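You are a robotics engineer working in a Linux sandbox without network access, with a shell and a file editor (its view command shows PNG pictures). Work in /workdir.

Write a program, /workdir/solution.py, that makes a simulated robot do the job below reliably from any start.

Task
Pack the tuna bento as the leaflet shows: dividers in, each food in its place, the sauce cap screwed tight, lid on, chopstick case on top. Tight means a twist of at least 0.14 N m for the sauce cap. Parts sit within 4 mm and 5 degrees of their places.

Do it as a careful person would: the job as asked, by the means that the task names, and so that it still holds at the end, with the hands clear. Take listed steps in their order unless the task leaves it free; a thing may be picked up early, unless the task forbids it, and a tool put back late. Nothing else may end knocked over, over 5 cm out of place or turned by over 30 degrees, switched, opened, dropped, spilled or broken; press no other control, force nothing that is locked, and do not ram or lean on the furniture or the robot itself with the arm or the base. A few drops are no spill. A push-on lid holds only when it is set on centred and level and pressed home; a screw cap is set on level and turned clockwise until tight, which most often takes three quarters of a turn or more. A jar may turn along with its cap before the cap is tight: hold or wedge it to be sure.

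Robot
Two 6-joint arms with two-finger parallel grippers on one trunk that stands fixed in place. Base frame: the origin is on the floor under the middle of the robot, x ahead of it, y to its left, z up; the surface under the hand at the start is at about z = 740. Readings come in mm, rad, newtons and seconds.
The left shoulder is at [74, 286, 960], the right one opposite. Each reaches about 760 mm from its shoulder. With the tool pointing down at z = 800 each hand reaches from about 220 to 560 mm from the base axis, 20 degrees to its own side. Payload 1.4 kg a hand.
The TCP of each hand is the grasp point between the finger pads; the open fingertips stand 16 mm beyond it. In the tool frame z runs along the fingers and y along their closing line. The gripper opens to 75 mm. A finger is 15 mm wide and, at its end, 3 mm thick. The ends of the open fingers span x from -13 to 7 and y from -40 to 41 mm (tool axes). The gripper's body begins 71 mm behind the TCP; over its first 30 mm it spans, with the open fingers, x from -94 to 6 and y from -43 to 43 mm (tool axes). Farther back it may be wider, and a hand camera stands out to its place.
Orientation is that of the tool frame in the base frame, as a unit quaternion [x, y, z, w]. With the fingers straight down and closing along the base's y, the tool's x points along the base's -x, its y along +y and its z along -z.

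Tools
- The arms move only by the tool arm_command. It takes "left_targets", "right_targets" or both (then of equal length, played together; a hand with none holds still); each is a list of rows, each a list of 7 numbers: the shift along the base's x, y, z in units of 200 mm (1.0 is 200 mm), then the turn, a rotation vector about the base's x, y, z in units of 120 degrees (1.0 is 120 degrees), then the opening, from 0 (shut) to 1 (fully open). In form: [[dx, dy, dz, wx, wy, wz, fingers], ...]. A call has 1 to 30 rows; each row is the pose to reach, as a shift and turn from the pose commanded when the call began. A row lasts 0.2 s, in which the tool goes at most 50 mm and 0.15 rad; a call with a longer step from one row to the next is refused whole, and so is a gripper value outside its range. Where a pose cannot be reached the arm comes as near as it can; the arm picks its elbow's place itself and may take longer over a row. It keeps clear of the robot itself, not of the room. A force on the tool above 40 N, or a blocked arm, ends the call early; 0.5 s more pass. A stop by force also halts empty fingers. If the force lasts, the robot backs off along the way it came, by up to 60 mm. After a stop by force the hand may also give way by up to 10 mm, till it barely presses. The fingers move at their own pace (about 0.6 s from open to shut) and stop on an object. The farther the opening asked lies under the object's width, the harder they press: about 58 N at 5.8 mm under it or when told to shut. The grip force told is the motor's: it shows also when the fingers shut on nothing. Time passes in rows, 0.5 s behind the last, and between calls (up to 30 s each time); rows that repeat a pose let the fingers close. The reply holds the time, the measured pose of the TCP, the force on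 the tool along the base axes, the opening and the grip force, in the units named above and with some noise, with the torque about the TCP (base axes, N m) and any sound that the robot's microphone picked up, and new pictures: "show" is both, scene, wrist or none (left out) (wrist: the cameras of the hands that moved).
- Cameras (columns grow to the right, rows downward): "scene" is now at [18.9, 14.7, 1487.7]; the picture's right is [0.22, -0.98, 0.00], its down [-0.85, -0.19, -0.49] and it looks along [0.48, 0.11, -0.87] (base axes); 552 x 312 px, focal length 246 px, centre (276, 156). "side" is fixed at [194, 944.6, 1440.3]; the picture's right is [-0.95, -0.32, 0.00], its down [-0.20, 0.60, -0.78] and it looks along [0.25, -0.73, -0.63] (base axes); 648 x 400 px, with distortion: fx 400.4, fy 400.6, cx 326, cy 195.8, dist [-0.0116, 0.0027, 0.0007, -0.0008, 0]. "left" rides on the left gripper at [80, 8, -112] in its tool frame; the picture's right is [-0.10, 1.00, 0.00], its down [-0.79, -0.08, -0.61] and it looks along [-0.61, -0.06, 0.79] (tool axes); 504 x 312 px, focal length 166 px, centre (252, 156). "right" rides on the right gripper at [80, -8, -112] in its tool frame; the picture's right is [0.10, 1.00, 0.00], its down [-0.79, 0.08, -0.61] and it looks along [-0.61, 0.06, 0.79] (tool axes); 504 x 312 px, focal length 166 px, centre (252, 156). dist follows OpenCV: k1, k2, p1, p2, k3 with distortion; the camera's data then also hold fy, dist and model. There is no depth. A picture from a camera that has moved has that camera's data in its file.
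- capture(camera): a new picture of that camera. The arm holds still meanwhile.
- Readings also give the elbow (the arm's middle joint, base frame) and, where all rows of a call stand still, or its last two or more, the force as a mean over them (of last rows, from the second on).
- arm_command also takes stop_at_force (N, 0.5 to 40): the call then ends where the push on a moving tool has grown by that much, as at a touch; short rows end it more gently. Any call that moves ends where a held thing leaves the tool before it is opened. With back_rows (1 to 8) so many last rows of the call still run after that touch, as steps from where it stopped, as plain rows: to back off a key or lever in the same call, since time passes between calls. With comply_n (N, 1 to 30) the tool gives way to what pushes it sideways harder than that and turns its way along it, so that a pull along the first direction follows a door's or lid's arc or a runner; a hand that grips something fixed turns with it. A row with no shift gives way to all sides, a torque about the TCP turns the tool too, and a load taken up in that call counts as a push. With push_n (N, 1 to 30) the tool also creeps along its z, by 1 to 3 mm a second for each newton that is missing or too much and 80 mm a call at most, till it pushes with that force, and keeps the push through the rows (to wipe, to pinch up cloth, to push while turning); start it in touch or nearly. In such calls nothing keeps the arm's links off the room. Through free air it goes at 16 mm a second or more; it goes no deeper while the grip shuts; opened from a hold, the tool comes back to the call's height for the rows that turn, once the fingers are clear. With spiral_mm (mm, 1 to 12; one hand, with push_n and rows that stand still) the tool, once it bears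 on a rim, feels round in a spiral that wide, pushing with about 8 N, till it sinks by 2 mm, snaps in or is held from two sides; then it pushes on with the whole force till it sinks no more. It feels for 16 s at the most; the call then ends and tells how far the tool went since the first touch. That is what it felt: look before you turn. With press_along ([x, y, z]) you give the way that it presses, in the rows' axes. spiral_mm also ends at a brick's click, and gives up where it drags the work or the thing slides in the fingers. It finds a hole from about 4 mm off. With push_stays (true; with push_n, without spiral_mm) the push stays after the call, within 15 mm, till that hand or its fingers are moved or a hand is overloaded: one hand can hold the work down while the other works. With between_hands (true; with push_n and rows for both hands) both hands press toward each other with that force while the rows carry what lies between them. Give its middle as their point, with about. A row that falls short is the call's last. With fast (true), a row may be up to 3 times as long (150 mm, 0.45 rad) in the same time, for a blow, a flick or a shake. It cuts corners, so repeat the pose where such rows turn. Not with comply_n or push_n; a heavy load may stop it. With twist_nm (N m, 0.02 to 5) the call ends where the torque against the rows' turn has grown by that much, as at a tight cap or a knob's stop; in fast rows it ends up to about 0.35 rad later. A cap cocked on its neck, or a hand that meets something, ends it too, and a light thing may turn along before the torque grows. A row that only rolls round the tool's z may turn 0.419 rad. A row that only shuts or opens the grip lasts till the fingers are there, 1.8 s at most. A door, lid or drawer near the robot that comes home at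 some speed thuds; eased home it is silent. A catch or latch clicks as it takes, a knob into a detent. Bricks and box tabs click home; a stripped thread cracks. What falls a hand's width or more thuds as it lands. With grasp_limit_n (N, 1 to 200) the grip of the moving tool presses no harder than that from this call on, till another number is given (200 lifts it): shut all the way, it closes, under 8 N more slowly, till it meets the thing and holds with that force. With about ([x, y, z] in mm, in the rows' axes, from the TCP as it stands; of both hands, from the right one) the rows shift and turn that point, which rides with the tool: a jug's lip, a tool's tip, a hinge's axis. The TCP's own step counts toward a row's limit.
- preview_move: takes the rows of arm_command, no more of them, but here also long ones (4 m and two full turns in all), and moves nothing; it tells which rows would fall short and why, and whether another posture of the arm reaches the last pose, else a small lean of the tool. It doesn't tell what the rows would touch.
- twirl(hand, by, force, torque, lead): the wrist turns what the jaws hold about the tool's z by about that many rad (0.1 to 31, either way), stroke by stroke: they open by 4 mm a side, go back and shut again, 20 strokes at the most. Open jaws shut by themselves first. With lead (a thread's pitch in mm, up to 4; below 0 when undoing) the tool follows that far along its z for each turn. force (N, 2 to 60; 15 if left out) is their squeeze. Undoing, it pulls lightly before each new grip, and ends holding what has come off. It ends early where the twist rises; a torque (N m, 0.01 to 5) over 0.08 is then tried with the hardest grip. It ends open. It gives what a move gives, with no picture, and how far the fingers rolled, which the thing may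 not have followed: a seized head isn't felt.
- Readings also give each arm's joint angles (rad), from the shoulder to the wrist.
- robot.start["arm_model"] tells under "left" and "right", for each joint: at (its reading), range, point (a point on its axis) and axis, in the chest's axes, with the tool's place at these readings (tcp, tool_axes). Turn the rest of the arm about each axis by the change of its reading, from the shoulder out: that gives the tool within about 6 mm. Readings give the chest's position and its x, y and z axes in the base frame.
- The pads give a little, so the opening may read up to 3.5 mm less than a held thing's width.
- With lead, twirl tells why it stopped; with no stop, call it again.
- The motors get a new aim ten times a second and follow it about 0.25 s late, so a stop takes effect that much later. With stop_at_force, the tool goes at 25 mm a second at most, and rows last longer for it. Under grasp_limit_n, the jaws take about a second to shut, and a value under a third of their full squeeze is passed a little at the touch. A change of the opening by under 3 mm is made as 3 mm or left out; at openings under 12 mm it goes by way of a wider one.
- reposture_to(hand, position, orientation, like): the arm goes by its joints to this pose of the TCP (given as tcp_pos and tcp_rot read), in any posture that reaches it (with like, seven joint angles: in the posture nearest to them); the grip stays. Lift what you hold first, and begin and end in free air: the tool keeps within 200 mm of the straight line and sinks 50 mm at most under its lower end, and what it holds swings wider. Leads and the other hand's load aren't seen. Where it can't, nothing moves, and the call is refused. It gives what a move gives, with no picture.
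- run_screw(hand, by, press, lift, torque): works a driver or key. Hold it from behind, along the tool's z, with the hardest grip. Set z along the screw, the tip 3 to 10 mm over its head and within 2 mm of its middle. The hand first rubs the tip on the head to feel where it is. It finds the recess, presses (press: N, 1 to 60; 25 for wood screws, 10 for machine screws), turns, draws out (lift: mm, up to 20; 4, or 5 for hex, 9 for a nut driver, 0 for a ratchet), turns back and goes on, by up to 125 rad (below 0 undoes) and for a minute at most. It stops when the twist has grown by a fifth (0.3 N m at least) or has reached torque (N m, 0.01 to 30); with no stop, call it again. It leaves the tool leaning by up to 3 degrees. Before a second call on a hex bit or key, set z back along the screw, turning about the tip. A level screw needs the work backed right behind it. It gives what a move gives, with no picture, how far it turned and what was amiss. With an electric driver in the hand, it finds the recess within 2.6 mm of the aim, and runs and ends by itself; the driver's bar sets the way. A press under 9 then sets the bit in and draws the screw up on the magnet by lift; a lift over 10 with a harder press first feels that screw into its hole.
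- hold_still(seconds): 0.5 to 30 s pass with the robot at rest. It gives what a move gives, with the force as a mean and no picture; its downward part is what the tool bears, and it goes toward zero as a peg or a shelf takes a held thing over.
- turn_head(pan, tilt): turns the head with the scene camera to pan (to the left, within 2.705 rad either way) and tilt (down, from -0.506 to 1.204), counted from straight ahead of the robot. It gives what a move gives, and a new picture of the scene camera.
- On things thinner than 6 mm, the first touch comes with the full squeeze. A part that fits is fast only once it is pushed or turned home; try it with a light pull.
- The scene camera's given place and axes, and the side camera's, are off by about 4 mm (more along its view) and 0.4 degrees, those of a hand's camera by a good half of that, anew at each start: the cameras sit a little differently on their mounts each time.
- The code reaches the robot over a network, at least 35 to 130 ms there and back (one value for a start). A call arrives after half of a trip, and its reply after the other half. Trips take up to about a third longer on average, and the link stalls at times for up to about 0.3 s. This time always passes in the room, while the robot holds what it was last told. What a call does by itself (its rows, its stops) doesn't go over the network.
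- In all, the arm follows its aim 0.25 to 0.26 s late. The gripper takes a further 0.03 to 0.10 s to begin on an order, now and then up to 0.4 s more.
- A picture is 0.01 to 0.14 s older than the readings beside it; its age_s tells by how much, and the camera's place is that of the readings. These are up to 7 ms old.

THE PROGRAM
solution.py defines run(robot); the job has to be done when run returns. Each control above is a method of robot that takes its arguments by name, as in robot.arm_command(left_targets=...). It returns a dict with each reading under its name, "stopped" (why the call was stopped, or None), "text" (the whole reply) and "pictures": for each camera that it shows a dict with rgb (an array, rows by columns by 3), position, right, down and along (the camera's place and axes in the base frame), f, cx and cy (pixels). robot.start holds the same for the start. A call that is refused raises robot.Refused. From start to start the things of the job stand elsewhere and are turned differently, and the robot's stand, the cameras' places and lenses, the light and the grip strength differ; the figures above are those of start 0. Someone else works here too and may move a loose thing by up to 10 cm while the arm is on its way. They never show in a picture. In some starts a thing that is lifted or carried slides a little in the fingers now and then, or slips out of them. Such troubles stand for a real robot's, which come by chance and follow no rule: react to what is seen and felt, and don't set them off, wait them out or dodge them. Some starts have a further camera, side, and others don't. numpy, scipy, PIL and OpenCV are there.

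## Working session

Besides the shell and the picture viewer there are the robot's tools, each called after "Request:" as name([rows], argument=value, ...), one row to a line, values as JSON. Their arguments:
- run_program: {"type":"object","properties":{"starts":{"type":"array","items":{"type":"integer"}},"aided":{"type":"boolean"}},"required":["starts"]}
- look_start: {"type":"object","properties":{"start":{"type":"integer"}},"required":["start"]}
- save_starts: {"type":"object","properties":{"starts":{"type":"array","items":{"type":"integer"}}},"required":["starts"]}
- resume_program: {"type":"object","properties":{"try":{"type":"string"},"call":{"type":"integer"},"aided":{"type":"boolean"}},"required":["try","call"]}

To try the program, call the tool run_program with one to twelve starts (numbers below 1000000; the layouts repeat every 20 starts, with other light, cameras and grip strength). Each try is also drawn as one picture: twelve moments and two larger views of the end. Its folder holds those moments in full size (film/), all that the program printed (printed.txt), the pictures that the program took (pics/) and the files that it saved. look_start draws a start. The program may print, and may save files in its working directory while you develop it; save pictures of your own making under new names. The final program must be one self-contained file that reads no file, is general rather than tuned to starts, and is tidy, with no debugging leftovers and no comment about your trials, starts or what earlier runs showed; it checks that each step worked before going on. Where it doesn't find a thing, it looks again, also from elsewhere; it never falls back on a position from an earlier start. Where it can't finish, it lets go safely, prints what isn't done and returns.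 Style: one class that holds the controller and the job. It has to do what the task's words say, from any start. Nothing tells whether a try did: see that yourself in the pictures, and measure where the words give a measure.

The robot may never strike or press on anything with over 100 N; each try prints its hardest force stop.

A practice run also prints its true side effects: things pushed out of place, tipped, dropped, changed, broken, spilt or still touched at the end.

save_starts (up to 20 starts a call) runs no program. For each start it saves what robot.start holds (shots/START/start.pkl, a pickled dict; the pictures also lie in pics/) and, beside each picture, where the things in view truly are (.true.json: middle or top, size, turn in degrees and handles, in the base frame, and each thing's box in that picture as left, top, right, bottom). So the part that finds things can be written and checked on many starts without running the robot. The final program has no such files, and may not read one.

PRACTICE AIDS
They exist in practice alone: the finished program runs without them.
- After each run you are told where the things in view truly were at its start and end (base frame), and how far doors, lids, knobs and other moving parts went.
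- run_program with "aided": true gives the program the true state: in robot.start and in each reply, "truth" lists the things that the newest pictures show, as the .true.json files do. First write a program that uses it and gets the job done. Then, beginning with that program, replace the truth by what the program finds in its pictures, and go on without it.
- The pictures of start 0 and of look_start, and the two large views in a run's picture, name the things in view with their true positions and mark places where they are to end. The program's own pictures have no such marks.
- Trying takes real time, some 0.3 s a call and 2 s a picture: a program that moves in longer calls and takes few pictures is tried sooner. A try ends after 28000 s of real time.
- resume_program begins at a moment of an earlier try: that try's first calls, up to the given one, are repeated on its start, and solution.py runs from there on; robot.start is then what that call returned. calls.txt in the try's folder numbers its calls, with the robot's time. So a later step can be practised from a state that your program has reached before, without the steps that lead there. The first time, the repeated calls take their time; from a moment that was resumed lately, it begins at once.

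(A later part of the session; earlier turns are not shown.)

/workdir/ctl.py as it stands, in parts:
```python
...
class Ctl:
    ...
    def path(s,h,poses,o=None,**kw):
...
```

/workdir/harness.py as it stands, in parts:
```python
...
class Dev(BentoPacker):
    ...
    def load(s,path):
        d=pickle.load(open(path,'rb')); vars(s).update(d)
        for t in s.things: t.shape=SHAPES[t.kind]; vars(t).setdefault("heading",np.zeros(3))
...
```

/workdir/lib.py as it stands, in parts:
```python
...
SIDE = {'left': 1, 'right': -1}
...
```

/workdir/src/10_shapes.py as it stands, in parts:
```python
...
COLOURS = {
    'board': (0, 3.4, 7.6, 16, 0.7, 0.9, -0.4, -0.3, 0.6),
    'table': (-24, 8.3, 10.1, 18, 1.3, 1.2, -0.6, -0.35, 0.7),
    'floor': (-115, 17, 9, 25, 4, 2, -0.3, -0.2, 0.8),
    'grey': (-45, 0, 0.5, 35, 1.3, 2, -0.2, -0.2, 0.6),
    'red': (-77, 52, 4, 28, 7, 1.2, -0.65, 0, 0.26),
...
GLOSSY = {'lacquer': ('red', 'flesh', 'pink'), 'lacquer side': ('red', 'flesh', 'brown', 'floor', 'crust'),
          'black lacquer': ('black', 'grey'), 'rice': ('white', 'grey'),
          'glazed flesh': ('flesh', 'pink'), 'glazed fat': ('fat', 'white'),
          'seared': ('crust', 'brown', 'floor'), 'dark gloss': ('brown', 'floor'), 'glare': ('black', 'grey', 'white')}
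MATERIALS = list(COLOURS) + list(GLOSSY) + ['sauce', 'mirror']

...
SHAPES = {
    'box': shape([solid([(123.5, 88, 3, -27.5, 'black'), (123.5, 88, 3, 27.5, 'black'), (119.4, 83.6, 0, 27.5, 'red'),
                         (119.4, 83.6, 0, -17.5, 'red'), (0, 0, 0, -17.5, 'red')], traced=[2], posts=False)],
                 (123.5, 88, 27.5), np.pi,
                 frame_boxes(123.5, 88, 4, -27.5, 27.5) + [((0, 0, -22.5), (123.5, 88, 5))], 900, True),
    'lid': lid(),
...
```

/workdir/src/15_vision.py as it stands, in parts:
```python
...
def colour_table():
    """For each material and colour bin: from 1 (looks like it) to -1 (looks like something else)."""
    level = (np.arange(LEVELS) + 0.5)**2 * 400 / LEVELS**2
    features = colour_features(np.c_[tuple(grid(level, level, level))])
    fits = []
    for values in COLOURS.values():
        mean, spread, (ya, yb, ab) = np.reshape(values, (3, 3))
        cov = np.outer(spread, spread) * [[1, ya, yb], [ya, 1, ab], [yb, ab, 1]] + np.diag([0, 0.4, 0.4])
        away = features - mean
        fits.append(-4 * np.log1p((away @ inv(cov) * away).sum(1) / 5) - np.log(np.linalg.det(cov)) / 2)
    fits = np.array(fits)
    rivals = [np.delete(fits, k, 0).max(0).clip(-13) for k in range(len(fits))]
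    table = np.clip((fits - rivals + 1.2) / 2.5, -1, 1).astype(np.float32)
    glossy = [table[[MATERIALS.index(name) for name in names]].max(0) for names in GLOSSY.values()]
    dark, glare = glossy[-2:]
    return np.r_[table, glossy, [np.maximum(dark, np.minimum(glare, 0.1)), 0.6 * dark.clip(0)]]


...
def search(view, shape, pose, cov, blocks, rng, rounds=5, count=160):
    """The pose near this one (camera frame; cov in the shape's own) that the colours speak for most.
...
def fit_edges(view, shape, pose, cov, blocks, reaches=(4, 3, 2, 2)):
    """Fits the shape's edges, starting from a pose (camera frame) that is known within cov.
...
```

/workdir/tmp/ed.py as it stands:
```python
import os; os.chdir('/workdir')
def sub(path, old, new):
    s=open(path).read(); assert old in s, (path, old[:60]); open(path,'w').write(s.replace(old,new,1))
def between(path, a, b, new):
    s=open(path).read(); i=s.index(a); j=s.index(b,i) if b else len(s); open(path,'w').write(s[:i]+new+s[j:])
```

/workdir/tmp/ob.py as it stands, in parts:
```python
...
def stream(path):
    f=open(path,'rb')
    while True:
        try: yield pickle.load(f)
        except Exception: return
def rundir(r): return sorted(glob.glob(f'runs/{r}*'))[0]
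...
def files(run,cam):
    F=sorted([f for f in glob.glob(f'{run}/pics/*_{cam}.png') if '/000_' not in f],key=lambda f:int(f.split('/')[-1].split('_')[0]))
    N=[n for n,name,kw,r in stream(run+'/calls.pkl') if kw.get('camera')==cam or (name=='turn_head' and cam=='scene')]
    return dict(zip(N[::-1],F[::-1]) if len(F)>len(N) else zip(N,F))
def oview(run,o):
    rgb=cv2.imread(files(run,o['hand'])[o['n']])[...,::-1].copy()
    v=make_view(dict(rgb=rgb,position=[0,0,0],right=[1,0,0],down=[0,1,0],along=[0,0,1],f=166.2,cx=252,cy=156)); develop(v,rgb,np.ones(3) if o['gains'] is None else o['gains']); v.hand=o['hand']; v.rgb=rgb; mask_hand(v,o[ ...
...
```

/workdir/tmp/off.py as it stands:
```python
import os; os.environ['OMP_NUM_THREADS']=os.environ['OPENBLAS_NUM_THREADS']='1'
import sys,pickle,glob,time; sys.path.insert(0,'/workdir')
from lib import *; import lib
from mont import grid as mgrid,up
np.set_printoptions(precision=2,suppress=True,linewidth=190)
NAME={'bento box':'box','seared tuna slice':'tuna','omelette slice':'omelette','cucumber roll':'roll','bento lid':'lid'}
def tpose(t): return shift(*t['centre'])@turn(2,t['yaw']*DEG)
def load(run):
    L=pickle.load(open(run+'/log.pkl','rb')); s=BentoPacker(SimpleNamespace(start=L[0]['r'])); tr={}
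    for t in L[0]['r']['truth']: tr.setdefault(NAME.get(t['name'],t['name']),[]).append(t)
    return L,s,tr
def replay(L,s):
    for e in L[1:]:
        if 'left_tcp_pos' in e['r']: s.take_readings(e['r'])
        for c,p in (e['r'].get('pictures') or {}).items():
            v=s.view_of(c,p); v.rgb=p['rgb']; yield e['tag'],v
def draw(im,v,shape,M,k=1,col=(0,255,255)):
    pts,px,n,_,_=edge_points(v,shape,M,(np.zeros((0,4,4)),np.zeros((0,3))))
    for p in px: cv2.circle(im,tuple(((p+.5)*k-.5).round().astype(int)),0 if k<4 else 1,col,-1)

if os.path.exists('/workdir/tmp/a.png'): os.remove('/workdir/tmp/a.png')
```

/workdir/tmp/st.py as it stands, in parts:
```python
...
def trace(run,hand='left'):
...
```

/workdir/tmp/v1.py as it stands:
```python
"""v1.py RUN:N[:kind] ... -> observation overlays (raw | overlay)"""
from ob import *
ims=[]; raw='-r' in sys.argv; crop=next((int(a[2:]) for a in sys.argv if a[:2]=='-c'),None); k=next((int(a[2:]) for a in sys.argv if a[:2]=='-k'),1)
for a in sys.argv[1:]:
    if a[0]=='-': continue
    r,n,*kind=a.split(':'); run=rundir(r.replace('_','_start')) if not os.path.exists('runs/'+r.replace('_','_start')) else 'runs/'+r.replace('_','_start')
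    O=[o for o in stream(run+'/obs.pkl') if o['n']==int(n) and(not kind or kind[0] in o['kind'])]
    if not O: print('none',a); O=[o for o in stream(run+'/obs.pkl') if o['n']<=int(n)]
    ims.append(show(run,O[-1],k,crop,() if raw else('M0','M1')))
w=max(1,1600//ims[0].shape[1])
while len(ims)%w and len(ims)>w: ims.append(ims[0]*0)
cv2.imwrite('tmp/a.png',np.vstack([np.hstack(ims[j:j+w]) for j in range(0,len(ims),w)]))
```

```bash
cd /workdir; cat mont.py | head -30; cat tmp/rp.py; cat tmp/u4.py
```

```text
import sys,pickle,cv2,numpy as np
def pics(run): return [(t,r['pictures'][t.split()[1]],r) for t,r,_ in pickle.load(open(run+'/log.pkl','rb')) if t.startswith('cap')]
def grid(ims,n,out='tmp/a.png'):
    h=max(i.shape[0] for i in ims);w=max(i.shape[1] for i in ims)
    ims=[cv2.copyMakeBorder(i,0,h-i.shape[0],0,w-i.shape[1],0) for i in ims]
    ims+=[np.zeros_like(ims[0])]*(-len(ims)%n)
    cv2.imwrite(out,np.vstack([np.hstack(ims[i:i+n]) for i in range(0,len(ims),n)])[...,::-1])
def up(im,k): return cv2.resize(im,None,fx=k,fy=k,interpolation=cv2.INTER_CUBIC)
"""replay a run's calls offline: for n,view in views(run,s) (takes readings, builds views)"""
from ob import *
def start_of(run):
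    n,name,kw,r=next(stream(run+'/calls.pkl')); return SimpleNamespace(start=r)
def views(run,s,upto=10**9):
    for n,name,kw,r in stream(run+'/calls.pkl'):
        if n>upto: break
        if 'left_tcp_pos' in r: s.take_readings(r)
        cam=kw.get('camera') or ('scene' if name=='turn_head' else None)
        if cam:
            f=files(run,cam)[n]; j=json.load(open(f[:-3]+'json')); j=j.get('camera',j); j['rgb']=cv2.imread(f)[...,::-1].copy()
            v=s.view_of(cam,j); v.rgb=j['rgb']; v.n=n; yield v
def state(run,name):
    s=BentoPacker(start_of(run)); vars(s).update(pickle.load(open(f'{run}/{name}.state','rb')))
    for t in s.things: t.shape=SHAPES[t.kind]; vars(t).setdefault("heading",np.zeros(3))
    return s
TR=pickle.load(open('/workdir/tmp/truths.pkl','rb'))
def truth(lay,kind): return [t for t in TR[lay] if NAME.get(t['name'],t['name'])==kind]
from rp import *
ims=[]
for run in sorted(glob.glob(f'runs/{sys.argv[1]}_*'))[int(sys.argv[2])::2]:
    lay=int(run.split('start')[1])%20; s=state(run,'survey'); s.set_room(s.dividers[0].pose@turn(2,-np.pi/2)); s0=BentoPacker(start_of(run)); s0.board=s.board
    last=int([x for x in open(run+'/log.txt') if 'noted' in x][1].split(']')[0][1:]); V=[v for v in views(run,s0,last) if v.hand][-(10 if sys.argv[1]=="024" else 8):]
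    x,y=s.board[:2,3]; R=np.array([x-210,y-560,x+230,y+680]); t0=time.time(); N={}
    s.noted=lambda th,e,f:N.update({id(th):e})
    for th in s.things[1:3]+s.things[6:]: th.pose=None; th.tumbled=False
    s.identify(V,[s.lid,s.case],R); s.identify(V,s.things[6:],R); out=[]
    ref=np.median([th.pose[:3,3]-min(truth(lay,th.kind),key=lambda t:norm(t['centre']-th.pose[:3,3]))['centre'] for th in s.things[6:17] if th.pose is not None],0)
    for th in s.things[1:3]+s.things[6:]:
        if th.pose is None: out.append(th.kind+' MISSING'); continue
        e=N[id(th)]; q=f'({e.share:.2f} {e.outline:.2f})'; tl=tilt_of(th.pose)/DEG
        if not truth(lay,th.kind): out.append(f'{th.kind} {tl:.0f} {q}'); continue
        t=min(truth(lay,th.kind),key=lambda t:norm(t['centre']-th.pose[:3,3])); d=norm((th.pose[:3,3]-t['centre']-ref)[:2]); dy=abs(wrap(yaw_of(th.pose)-t['yaw']*DEG,np.pi))/DEG*bool(th.shape.period)
        if d>(9 if th.shape.small else 25) or abs(tl-t['tilt']%90*1.0-90*(t['tilt']==90 and th.kind!='rice ball'))>9 or dy>9 or e.share<.4: out.append(f"{th.kind} off {d:.0f} tilt {tl:.0f}/{t['tilt']:.0f} yaw {dy:.0f} {q}")
    print(lay,*out,'%.0fs'%(time.time()-t0),sep=' | ')
```

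```bash
cd /workdir; sed -i "s#cv2.imwrite('tmp/a.png',np.vstack(\[np.hstack(ims\[j:j+w\]) for j in range(0,len(ims),w)\]))#cv2.imwrite('tmp/a.png',np.vstack([np.hstack(ims[j:j+w]) for j in range(0,len(ims),w)])[...,::-1])#" tmp/v1.py; tail -1 tmp/v1.py; cd tmp; PYTHONPATH=/workdir:/workdir/tmp; cd ..; python tmp/v1.py 025_7:68:box 025_7:135:box 025_7:167:lid 025_7:149:case 025_7:368:case 025_7:53:short 025_7:82:lid 025_7:86:long 025_7:595:case
```

```text
cv2.imwrite('tmp/a.png',np.vstack([np.hstack(ims[j:j+w]) for j in range(0,len(ims),w)])[...,::-1])Traceback (most recent call last):
  File "/workdir/tmp/v1.py", line 2, in <module>
    from ob import *
  File "/workdir/tmp/ob.py", line 1, in <module>
    from off import *
  File "/workdir/tmp/off.py", line 3, in <module>
    from lib import *; import lib
    ^^^^^^^^^^^^^^^^^
  File "/workdir/lib.py", line 11, in <module>
    import cv2
ModuleNotFoundError: No module named 'cv2'
```

```bash
cd /workdir; python tmp/v1.py 025_7:68:box 025_7:135:box 025_7:167:lid 025_7:149:case 025_7:368:case 025_7:53:short 025_7:82:lid 025_7:86:long 025_7:595:case
```

```text
(no output)
```

View /workdir/tmp/a.png

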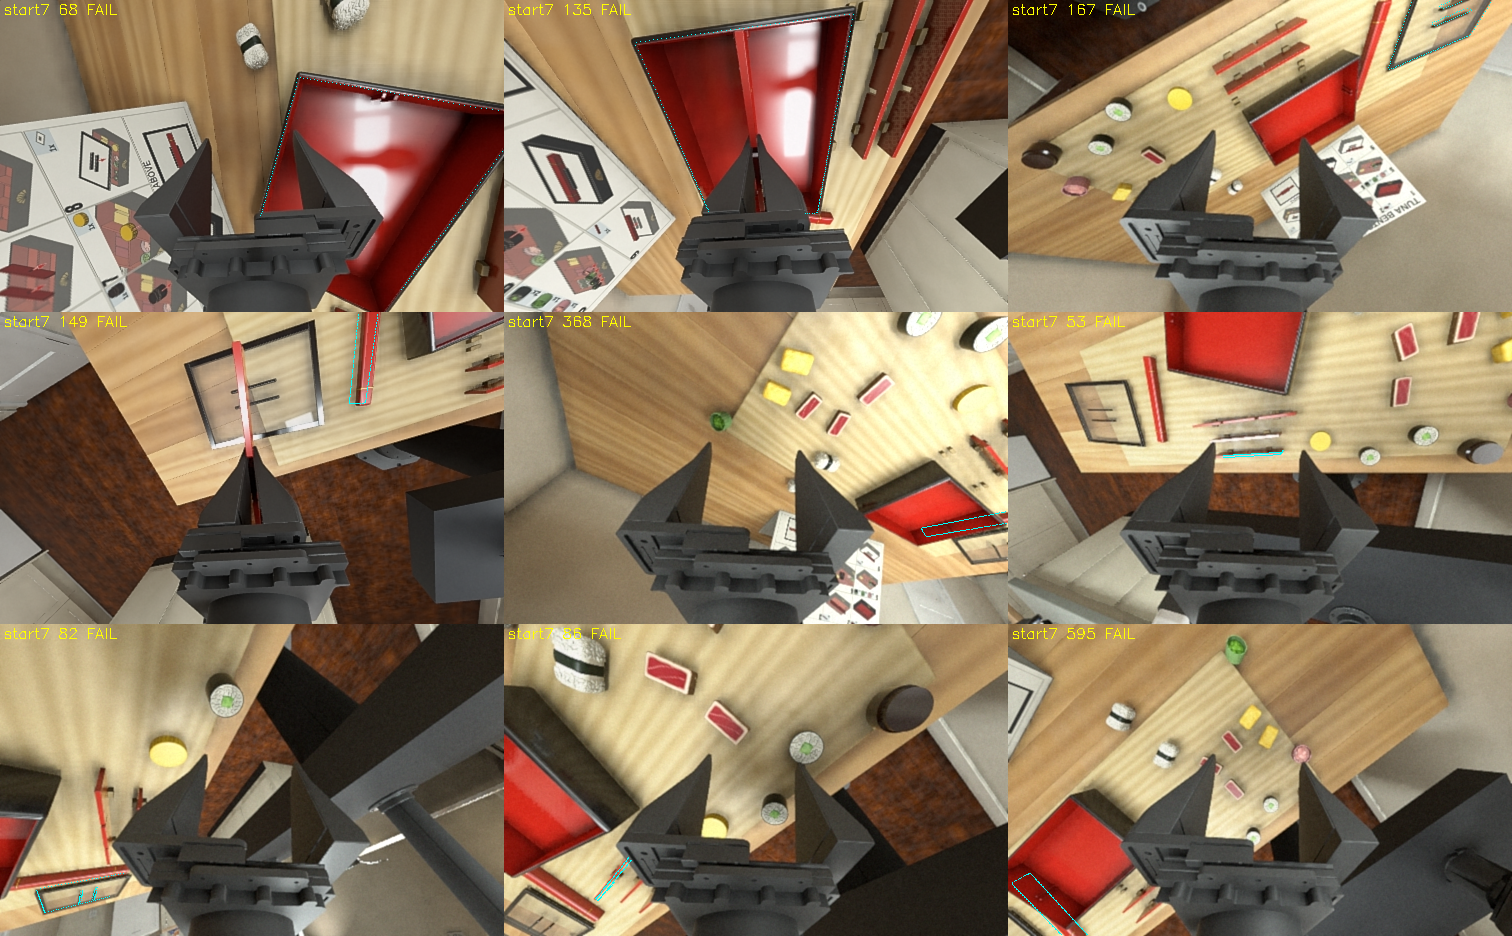

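```bash
cd /workdir; grep -rl -i "chopstick" --include=*.json --include=*.txt . | head; ls runs/025_start7 runs/025_start7/pics | head -30; python - <<'E'
import pickle
T=pickle.load(open('tmp/truths.pkl','rb'))
print({t['name'] for L in (T.values() if isinstance(T,dict) else T) for t in L})
print(T[0][0])
E
```

```text
runs/025_start7:
box.stamp
box.state
calls.pkl
calls.txt
film
film.png
log.txt
obs.pkl
pics
printed.txt
solution.py
survey.stamp
survey.state

runs/025_start7/pics:
000_left.json
000_left.png
000_right.json
000_right.png
000_scene.json
000_scene.png
000_side.json
000_side.png
006_scene.json
006_scene.png
009_left.json
009_left.png
012_left.json
012_left.png
{'bento lid', 'cucumber roll', 'ginger cup', 'long divider', 'bento box', 'omelette slice', 'short divider', 'seared tuna slice', 'rice ball', 'bean cup'}
{'name': 'bean cup', 'centre': [575.0, -388.0, 757.0], 'size': [35.0, 35.0, 26.0], 'yaw': -12.0, 'tilt': 20.0, 'foot_top_z': [738.0, 777.0]}
```

```bash
cd /workdir; cat runs/025_start7/printed.txt | tail -20
```

```text
[635] t=1752 done box RuntimeError: placing a long divider did not succeed real 1667 cpu 99
```

```bash
cd /workdir; for r in 4 12 0; do grep -n "PICK\|grasp\|saved" runs/025_start$r/log.txt | head -14; done; python - <<'E'
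import sys; sys.path.insert(0,'tmp')
from ob import *
for r in (4,12,0):
    print(r,[(o['n'],int(o['M0'][2,3]),'ok' if o['ok'] else 'F',o['held']) for o in stream(f'runs/025_start{r}/obs.pkl') if o['kind']=='case'][:30])
E
```

```text
8:[66] t=145 state saved survey
17:[113] t=285 PICK lid left [350.9 406.1 760.7] tilt 1 tool tilt 1 askew 0 open 53/33 cost 0.0/0.0 -> [368.7 604.6 751. ] yaw 150 tilt 0
18:[121] t=305  grasp miss [ 0.   0.2 -0.3 -0.5 -0.  -0. ] width 35.3 force 29.4
19:[133] t=325 PICK box left [475.4  14.7 777.9] tilt 0 tool tilt 0 askew 0 open 25/5 cost 0.0/0.0 -> [471.1 273.8 777.5] yaw 90 tilt 0
20:[143] t=341  grasp miss [-0.8  1.4 -1.9 -0.1 -0.2 -0.1] width 4.9 force 49.9
21:[152] t=356 state saved box
23:[152] t=356 PICK long divider left [347.8  15.9 766.7] tilt 0 tool tilt 0 askew 0 open 25/5 cost 0.0/0.0 -> [453.  273.3 776.8] yaw 89 tilt 0
24:[161] t=368  grasp miss [-0.9  1.4 -1.3 -0.  -0.4  0. ] width 4.3 force 50.0
6:[63] t=162 state saved survey
10:[89] t=231 PICK lid left [550.9 464.3 759.6] tilt 1 tool tilt 16 askew 0 open 53/33 cost 0.3/0.3 -> [381.6 706.3 751. ] yaw 90 tilt 0
11:[113] t=266  grasp miss [-3.   0.9  2.4  0.  -0.7 -0.5] width 35.3 force 28.2
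12:[128] t=289 PICK case left [522.3 312.9 758.6] tilt 0 tool tilt 0 askew 0 open 42/22 cost 0.3/1.9 -> [320.5 226.4 759. ] yaw 75 tilt 0
13:[137] t=307  grasp miss [ 0.2 -1.5 -0.9 -0.1  0.1  0.1] width 21.4 force 22.3
14:[146] t=323 PICK box left [567.3 115.1 777.8] tilt 0 tool tilt 0 askew 0 open 25/5 cost 0.0/0.0 -> [470.9 406.1 777.5] yaw 105 tilt 0
15:[159] t=341  grasp miss [-0.7 -0.7 -0.7  0.6 -0.   0.1] width 4.8 force 56.1
16:[168] t=357 state saved box
18:[168] t=357 PICK long divider left [439.4 116.2 767.3] tilt 0 tool tilt 0 askew 0 open 25/5 cost 0.0/0.0 -> [456.4 406.2 776.8] yaw 105 tilt 0
19:[180] t=372  grasp miss [-0.4 -0.   0.1  0.2  0.4 -0.5] width 4.2 force 56.9
8:[67] t=145 state saved survey
12:[89] t=202 PICK lid left [427.7 484.7 759.6] tilt 0 tool tilt 0 askew 0 open 53/33 cost 0.0/0.0 -> [369.9 625.2 751. ] yaw 179 tilt 0
13:[97] t=220  grasp miss [-0.6 -0.4 -1.2 -0.1 -0.6  0.2] width 35.0 force 28.6
14:[106] t=232 PICK case left [479.3 259.2 759.2] tilt 0 tool tilt 0 askew 0 open 42/22 cost 0.1/0.2 -> [381.7 385.  759. ] yaw -91 tilt 0
15:[113] t=247  grasp miss [-0.1  1.4 -0.5 -0.2 -0.2 -0.1] width 21.4 force 22.7
16:[123] t=264 PICK box left [544.7  14.4 775.1] tilt 2 tool tilt 14 askew 0 open 25/5 cost 0.4/0.4 -> [515.5 293.2 777.5] yaw -91 tilt 0
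17:[132] t=278  grasp miss [-0.1  0.8 -1.  -0.2 -0.2 -0.3] width 4.8 force 57.8
19:[143] t=299 state saved box
21:[143] t=299 PICK long divider left [390.1  64.8 767. ] tilt 0 tool tilt 0 askew 0 open 25/5 cost 0.0/0.0 -> [493.3 292.4 776.9] yaw -92 tilt 0
22:[151] t=314  grasp miss [-1.   0.8 -1.2 -0.4 -0.1 -0. ] width 4.2 force 58.2
4 [(91, 167, 'ok', None), (93, 190, 'F', None), (91, 165, 'ok', None), (93, 189, 'F', None), (147, 357, 'ok', None), (186, 260, 'ok', None), (198, 394, 'ok', None), (202, 240, 'ok', None), (209, 358, 'ok', None), (220, 401, 'ok', None), (232, 336, 'ok', None), (234, 461, 'ok', None), (243, 291, 'ok', None), (245, 351, 'F', None), (249, 353, 'ok', None), (251, 245, 'ok', None), (258, 369, 'F', None), (262, 295, 'ok', None), (265, 354, 'ok', None), (267, 279, 'F', None), (273, 283, 'ok', None), (288, 243, 'ok', None), (290, 226, 'F', None), (292, 390, 'ok', None), (295, 241, 'ok', None), (310, 180, 'ok', None), (317, 330, 'ok', None), (319, 234, 'F', None), (324, 357, 'ok', None), (339, 293, 'ok', None)]
12 [(87, 227, 'ok', None), (130, 191, 'ok', None), (132, 163, 'ok', None), (134, 148, 'ok', None), (136, 147, 'ok', None), (146, 195, 'ok', None), (163, 317, 'ok', None), (219, 227, 'ok', None), (223, 297, 'ok', None), (225, 360, 'ok', None), (227, 258, 'F', None), (240, 379, 'ok', None), (245, 333, 'ok', None), (247, 401, 'ok', None), (249, 341, 'ok', None), (251, 390, 'ok', None), (253, 286, 'ok', None), (268, 263, 'ok', None), (270, 362, 'ok', None), (274, 256, 'ok', None), (276, 246, 'ok', None), (279, 388, 'ok', None), (291, 211, 'ok', None), (293, 321, 'ok', None), (295, 268, 'ok', None), (298, 302, 'ok', None), (300, 242, 'ok', None), (303, 315, 'ok', None), (316, 259, 'ok', None), (318, 327, 'ok', None)]
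0 [(71, 550, 'F', None), (101, 275, 'ok', None), (108, 192, 'ok', None), (110, 165, 'ok', None), (112, 149, 'ok', None), (123, 191, 'ok', None), (137, 269, 'ok', None), (200, 213, 'ok', None), (205, 258, 'ok', None), (207, 250, 'ok', None), (209, 205, 'ok', None), (211, 309, 'F', None), (217, 345, 'ok', None), (219, 370, 'ok', None), (225, 593, 'ok', None), (231, 549, 'ok', None), (234, 359, 'ok', None), (238, 357, 'ok', None), (240, 309, 'F', None), (257, 360, 'ok', None), (261, 359, 'ok', None), (264, 360, 'ok', None), (266, 358, 'ok', None), (281, 278, 'ok', None), (283, 338, 'F', None), (287, 358, 'ok', None), (303, 228, 'ok', None), (305, 333, 'ok', None), (309, 236, 'ok', None), (311, 263, 'ok', None)]
```

```bash
cd /workdir; python tmp/v1.py 025_12:130:case 025_12:136:case 025_12:146:case 025_0:108:case 025_0:112:case 025_0:123:case 025_4:91:case 025_4:93:case 025_4:310:case
```

```text
(no output)
```

View /workdir/tmp/a.png

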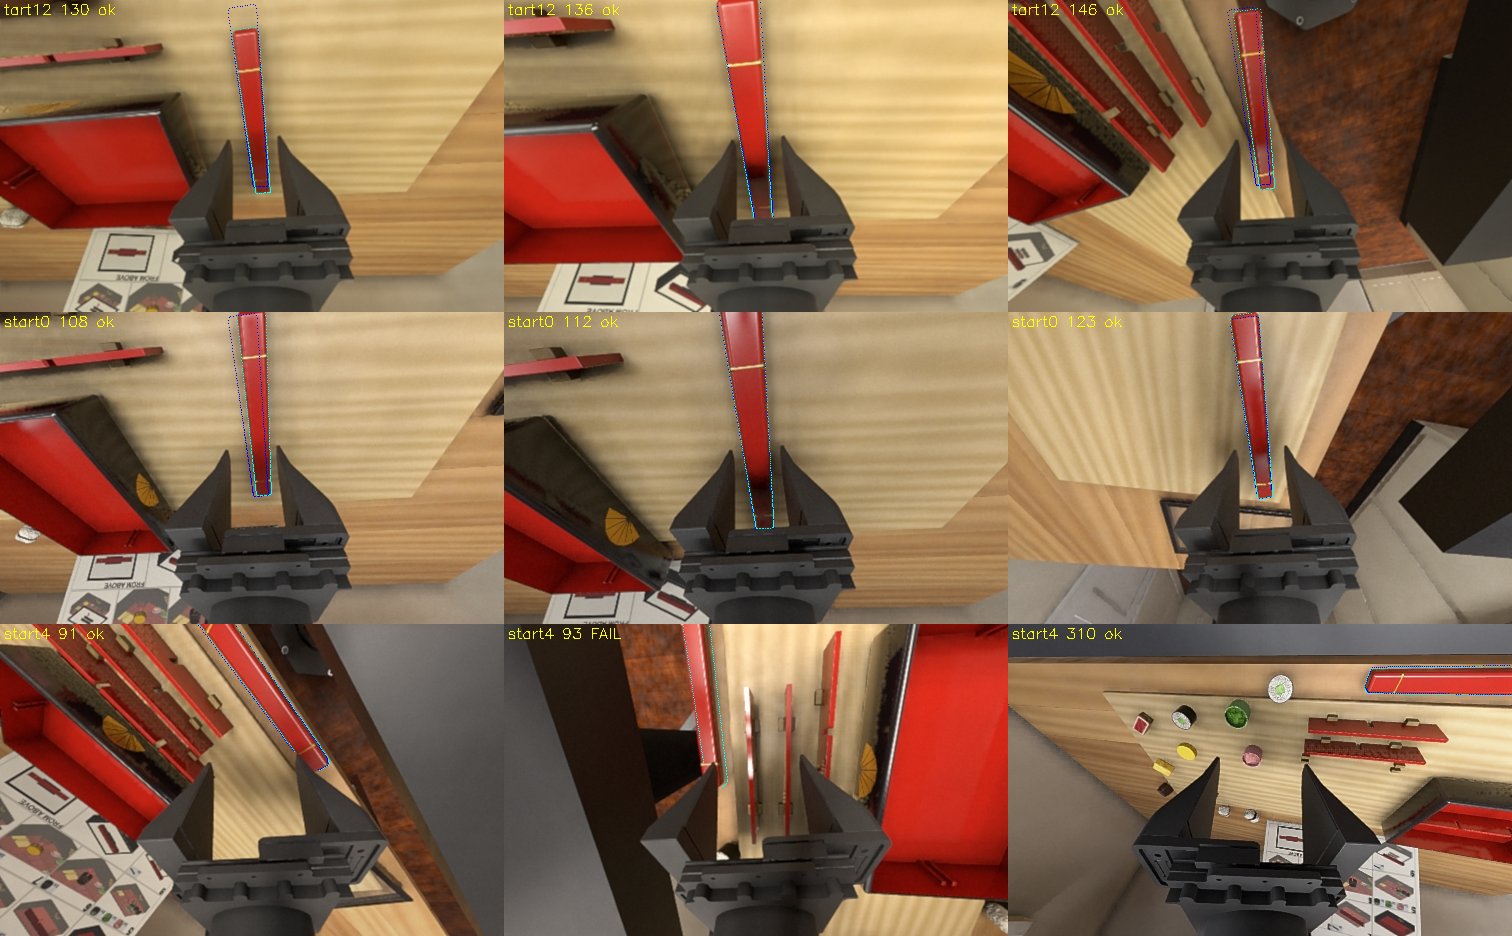

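```bash
cd /workdir; cp -r src src_ctx6; cat > tmp/w1.py <<'E'
"""w1.py RUN kind [maxdist] [maxn]: redo recorded observations offline"""
from ob import *
rng=np.random.default_rng(0)
kind=sys.argv[2]; far=float(sys.argv[3]) if len(sys.argv)>3 else 1e4; top=int(sys.argv[4]) if len(sys.argv)>4 else 10**9
for run in sorted(glob.glob(f'runs/{sys.argv[1]}*')):
    out=[]; seen=set()
    for o in stream(run+'/obs.pkl'):
        if kind not in o['kind'] or norm(o['M0'][:3,3])>far or o['n']>top or o['n'] in seen: continue
        seen.add(o['n']); v=oview(run,o); sh=SHAPES[o['kind']]; cov=o['cov']
        blur=np.sqrt(np.trace(cov[:3,:3])+np.trace(cov[3:,3:])*sh.half.max()**2)
        st,_,share=search(v,sh,o['M0'],cov,o['blocks'],rng,int(np.clip(2*np.log(blur),0,7)))
        if blur>8: cov=cov*(8/blur)**2+np.diag(np.square([1.5]*3+[.015]*3))
        M,info,found=fit_edges(v,sh,st,4*cov,o['blocks'],(3,2,2) if sh.small or blur<4 else(8,5,3,2,2))
        out.append('%d%s:%.0f/%.0f %.2f %.2f%s'%(o['n'],'h'*(o['held'] in SIDE)+'b'*(o['held']=='box'),norm(o['M0'][:3,3]),blur,share,found,'' if o['ok'] else '!'))
    print(run[-7:],' | '.join(out))
E
python - <<'E'
import sys; sys.path.insert(0,'tmp')
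from ed import *
sub('src/10_shapes.py',"""MATERIALS = list(COLOURS) + list(GLOSSY) + ['sauce', 'mirror']""","""MATERIALS = list(COLOURS) + list(GLOSSY) + ['sauce', 'mirror', 'lining']""")
sub('src/10_shapes.py',"""(119.4, 83.6, 0, -17.5, 'red'), (0, 0, 0, -17.5, 'red')]""","""(119.4, 83.6, 0, -17.5, 'lining'), (0, 0, 0, -17.5, 'lining')]""")
sub('src/15_vision.py',"""    dark, glare = glossy[-2:]
    return np.r_[table, glossy, [np.maximum(dark, np.minimum(glare, 0.1)), 0.6 * dark.clip(0)]]""","""    red, dark, glare = glossy[0], glossy[-2], np.minimum(glossy[-1], 0.1)
    return np.r_[table, glossy, [np.maximum(dark, glare), 0.6 * dark.clip(0), np.maximum(red, glare)]]""")
E
./build.sh lib; python tmp/w1.py 025 box 1000 200; python tmp/w1.py 025 lid 330 240;  python tmp/w1.py 025 long 330 230
```

```text
_start0 8:468/45 0.51 0.82 | 10:514/20 0.55 0.93 | 12:361/13 0.61 0.93 | 14:455/6 0.22 0.95! | 16:518/7 0.22 0.95! | 18:460/7 0.24 0.95 | 20:272/5 0.30 0.92 | 22:449/6 0.57 0.98 | 24:379/4 0.61 0.95 | 28:396/41 0.53 0.96 | 30:424/12 0.32 0.93! | 32:365/11 0.64 0.96 | 34:352/7 0.71 0.92 | 36:458/7 0.65 0.82 | 38:496/7 0.59 0.99 | 41:476/6 0.45 0.96 | 43:452/5 0.21 0.92! | 45:444/5 0.36 0.93 | 50:419/5 0.74 0.98 | 56:480/4 0.57 0.87 | 59:509/4 0.34 0.85 | 63:354/4 0.57 0.80! | 67:420/4 0.72 0.97 | 71:322/3 0.58 0.90 | 82:485/4 0.28 0.86 | 125:216/3 0.92 0.95 | 127:203/2 0.92 0.99 | 129:205/2 0.92 0.94 | 131:180/2 0.92 0.99 | 143:214/13 0.93 0.90 | 156:216/3 0.63 0.69! | 158:209/3 0.66 0.73 | 161:211/2 0.60 0.74! | 168:212/3 0.61 0.68 | 175:211/2 0.67 0.66 | 177:198/2 0.60 0.72 | 183:201/2 0.59 0.77! | 189:199/3 0.61 0.72 | 192:201/3 0.60 0.74 | 194:171/4 0.63 0.82 | 198:213/3 0.60 0.64!
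start12 7:411/44 0.55 0.95 | 9:437/17 0.40 0.93 | 11:378/8 0.65 0.95 | 13:464/7 0.32 0.97 | 15:472/7 0.58 0.95 | 17:530/6 0.03 0.70! | 19:289/4 0.70 0.98 | 21:482/5 0.49 0.97 | 25:429/49 0.23 0.92! | 27:390/48 0.58 0.96 | 29:432/13 0.45 0.93 | 31:524/10 0.45 0.93 | 34:570/9 0.22 0.89 | 36:308/6 0.60 0.97 | 38:438/5 0.55 0.98 | 40:348/5 0.22 0.93 | 49:401/4 0.76 0.98 | 51:585/5 0.32 0.96 | 54:470/5 0.77 0.77 | 60:303/4 0.83 0.88 | 63:420/4 0.30 0.92 | 149:218/3 0.86 0.78 | 151:195/2 0.87 0.85 | 153:196/2 0.87 0.82 | 168:213/13 0.82 0.72 | 184:220/3 0.71 0.66 | 186:210/2 0.70 0.63 | 190:210/2 0.70 0.64 | 192:202/2 0.70 0.67 | 196:199/2 0.71 0.68 | 199:199/1 0.73 0.68
_start4 7:358/41 0.44 0.89 | 9:324/13 0.37 0.97 | 11:390/7 0.67 0.93 | 13:469/8 0.59 0.99 | 15:511/6 0.38 0.91 | 17:426/5 0.35 0.97 | 19:543/5 0.05 0.91! | 21:519/5 0.19 0.93! | 23:374/4 0.57 0.95 | 26:410/43 0.42 0.97 | 28:366/10 0.49 0.98 | 30:447/8 0.18 0.93! | 32:377/8 0.42 0.94 | 34:366/5 0.74 0.94 | 36:348/4 0.59 0.95 | 38:595/6 0.14 0.92! | 40:463/6 0.53 0.96 | 42:547/5 0.18 0.97! | 44:531/5 0.18 0.96 | 49:366/4 0.71 0.91 | 53:613/5 0.55 0.99 | 55:348/4 0.70 0.98 | 58:512/5 0.53 0.98 | 60:317/4 0.71 0.81! | 66:362/4 0.63 0.98 | 69:481/4 0.68 0.93 | 73:313/3 0.76 0.81 | 77:483/4 0.40 0.92 | 80:456/4 0.59 0.98 | 82:354/4 0.72 0.83 | 136:218/3 0.86 0.66 | 138:197/2 0.87 0.71 | 140:200/2 0.87 0.86 | 152:209/13 0.84 0.97 | 165:219/3 0.67 0.65 | 167:211/2 0.71 0.67 | 170:212/2 0.69 0.63 | 172:198/2 0.73 0.69 | 174:200/1 0.71 0.67 | 176:200/1 0.68 0.69 | 178:201/1 0.66 0.69 | 180:172/3 0.68 0.65 | 184:215/2 0.62 0.70 | 191:208/3 0.80 0.65 | 193:229/3 0.68 0.90! | 196:226/3 0.75 0.82 | 198:358/3 0.83 0.83
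_start7 7:467/43 0.49 0.95 | 9:360/17 0.57 0.95 | 11:340/8 0.80 0.96 | 13:511/7 0.39 0.95 | 15:474/7 0.72 0.98 | 17:278/5 0.58 0.90 | 19:505/5 0.56 0.95 | 22:348/46 0.62 0.95 | 24:415/13 0.64 0.95 | 26:421/7 0.73 0.97 | 28:641/10 0.29 0.86 | 30:571/7 0.51 0.98 | 32:341/5 0.43 0.96 | 34:548/5 0.67 0.97 | 39:336/4 0.78 0.74 | 45:405/4 0.60 0.82 | 48:553/5 0.66 0.95 | 53:384/4 0.81 0.86 | 58:436/4 0.32 0.88 | 68:237/3 0.68 0.95! | 84:491/5 0.57 0.99 | 90:217/3 0.85 0.75 | 92:197/2 0.86 0.83 | 104:208/13 0.88 0.88 | 135:218/3 0.58 0.76!
_start0 92:202/14 0.66 0.68 | 94:172/2 0.68 0.67 | 99h:155/8 0.64 0.79 | 101h:153/6 0.54 0.75 | 106:203/13 0.63 0.75
start12 91:193/14 0.62 0.65 | 93:165/3 0.52 0.66 | 96:168/2 0.54 0.77 | 98:157/2 0.58 0.67 | 105:157/2 0.52 0.66 | 112:156/2 0.46 0.70 | 115h:149/8 0.53 0.67 | 117h:148/6 0.45 0.59 | 128:189/13 0.38 0.60 | 227:321/4 0.37 0.82 | 231:295/3 0.27 0.71
_start4 116:203/3 0.59 0.74 | 118:171/2 0.57 0.68 | 123h:154/8 0.58 0.68 | 125h:154/6 0.48 0.66 | 133:199/13 0.46 0.66 | 200:326/4 -0.05 0.68! | 226:296/4 0.15 0.74!
_start7 61:160/14 0.47 0.78 | 64:171/3 0.45 0.79 | 239:269/3 0.33 0.87
_start0 20:182/3 0.64 0.66 | 65:278/3 0.11 0.52! | 146:214/3 0.78 0.82 | 148:193/2 0.74 0.85 | 150:172/2 0.69 0.69 | 198b:214/4 0.95 0.07!
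start12 40:296/2 0.43 0.71 | 63:327/1 0.68 0.31 | 87:223/3 0.66 0.59 | 141:224/3 0.82 0.40 | 170:210/3 0.82 0.76 | 172:191/2 0.82 0.83 | 174:171/2 0.68 0.64 | 177:172/2 0.64 0.60 | 179:172/1 0.70 0.66 | 210b:213/2 0.87 0.08!
_start4 36:311/2 0.37 0.73 | 55:300/1 0.75 0.92 | 66:319/1 0.78 0.93 | 86:314/4 0.67 0.90 | 91:253/4 0.78 0.17! | 93:195/3 0.77 0.92 | 154:214/3 0.85 0.64 | 156:192/2 0.79 0.53 | 158:192/2 0.83 0.75 | 160:172/2 0.52 0.62 | 184b:214/2 0.87 0.01!
_start7 45:330/2 0.82 0.90 | 66:325/3 0.94 0.68 | 107:215/3 0.62 0.42 | 109:192/2 0.53 0.34 | 114:193/2 0.51 0.40 | 116:193/2 0.51 0.36 | 118:172/2 0.47 0.30 | 125:171/2 0.29 0.37 | 130:172/2 0.28 0.38
```

```bash
cd /workdir; cat > tmp/v2.py <<'E'
"""v2.py RUN FROM TO [cam] -> all pictures of that call range"""
from ob import *
run=rundir(sys.argv[1].replace('_','_start')) if not os.path.exists('runs/'+sys.argv[1].replace('_','_start')) else 'runs/'+sys.argv[1].replace('_','_start'); ims=[]
for cam in sys.argv[4:] or ['left']:
    for n,f in sorted(files(run,cam).items()):
        if int(sys.argv[2])<=n<=int(sys.argv[3]): im=cv2.imread(f)[...,::-1].copy(); cv2.putText(im,str(n),(3,14),0,.5,(255,255,0),1); ims.append(im)
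mgrid(ims[:12],min(3,len(ims)))
E
python tmp/v2.py 025_7 92 104; python - <<'E'
import sys; sys.path.insert(0,'tmp')
import pickle,numpy as np
f=open('runs/025_start7/calls.pkl','rb')
while True:
    n,name,kw,r=pickle.load(f)
    if 93<=n<=104 and 'left_tcp_pos' in r: print(n,name,r['left_tcp_pos'],r['left_ft_force'],r['left_torque'],r['left_width'])
    if n>104: break
E
```

```text
93 arm_command [463.2, 228.2, 795.2] [0.4, 0.2, 3.0] [0.08, 0.06, -0.06] 25.0
95 arm_command [462.8, 228.4, 795.1] [0.3, 1.3, 4.9] [-0.19, 0.28, -0.18] 4.8
96 arm_command [445.4, 231.2, 857.6] [0.0, 0.9, -7.0] [0.12, 0.24, 0.03] 4.8
98 arm_command [408.0, 269.0, 862.8] [6.3, -1.4, -4.9] [-0.06, 0.38, -0.05] 4.8
100 arm_command [407.4, 271.8, 802.9] [-2.8, -1.6, 4.1] [0.04, -0.3, -0.19] 4.8
101 arm_command [406.1, 271.6, 797.0] [-5.3, -1.5, 7.8] [-0.07, -0.81, -0.29] 5.0
102 arm_command [408.9, 272.7, 790.0] [-2.4, -1.7, 3.4] [-0.05, 0.09, -0.06] 13.1
103 arm_command [407.9, 272.5, 843.3] [-0.1, -1.4, -3.4] [0.06, -0.03, -0.09] 13.0
```

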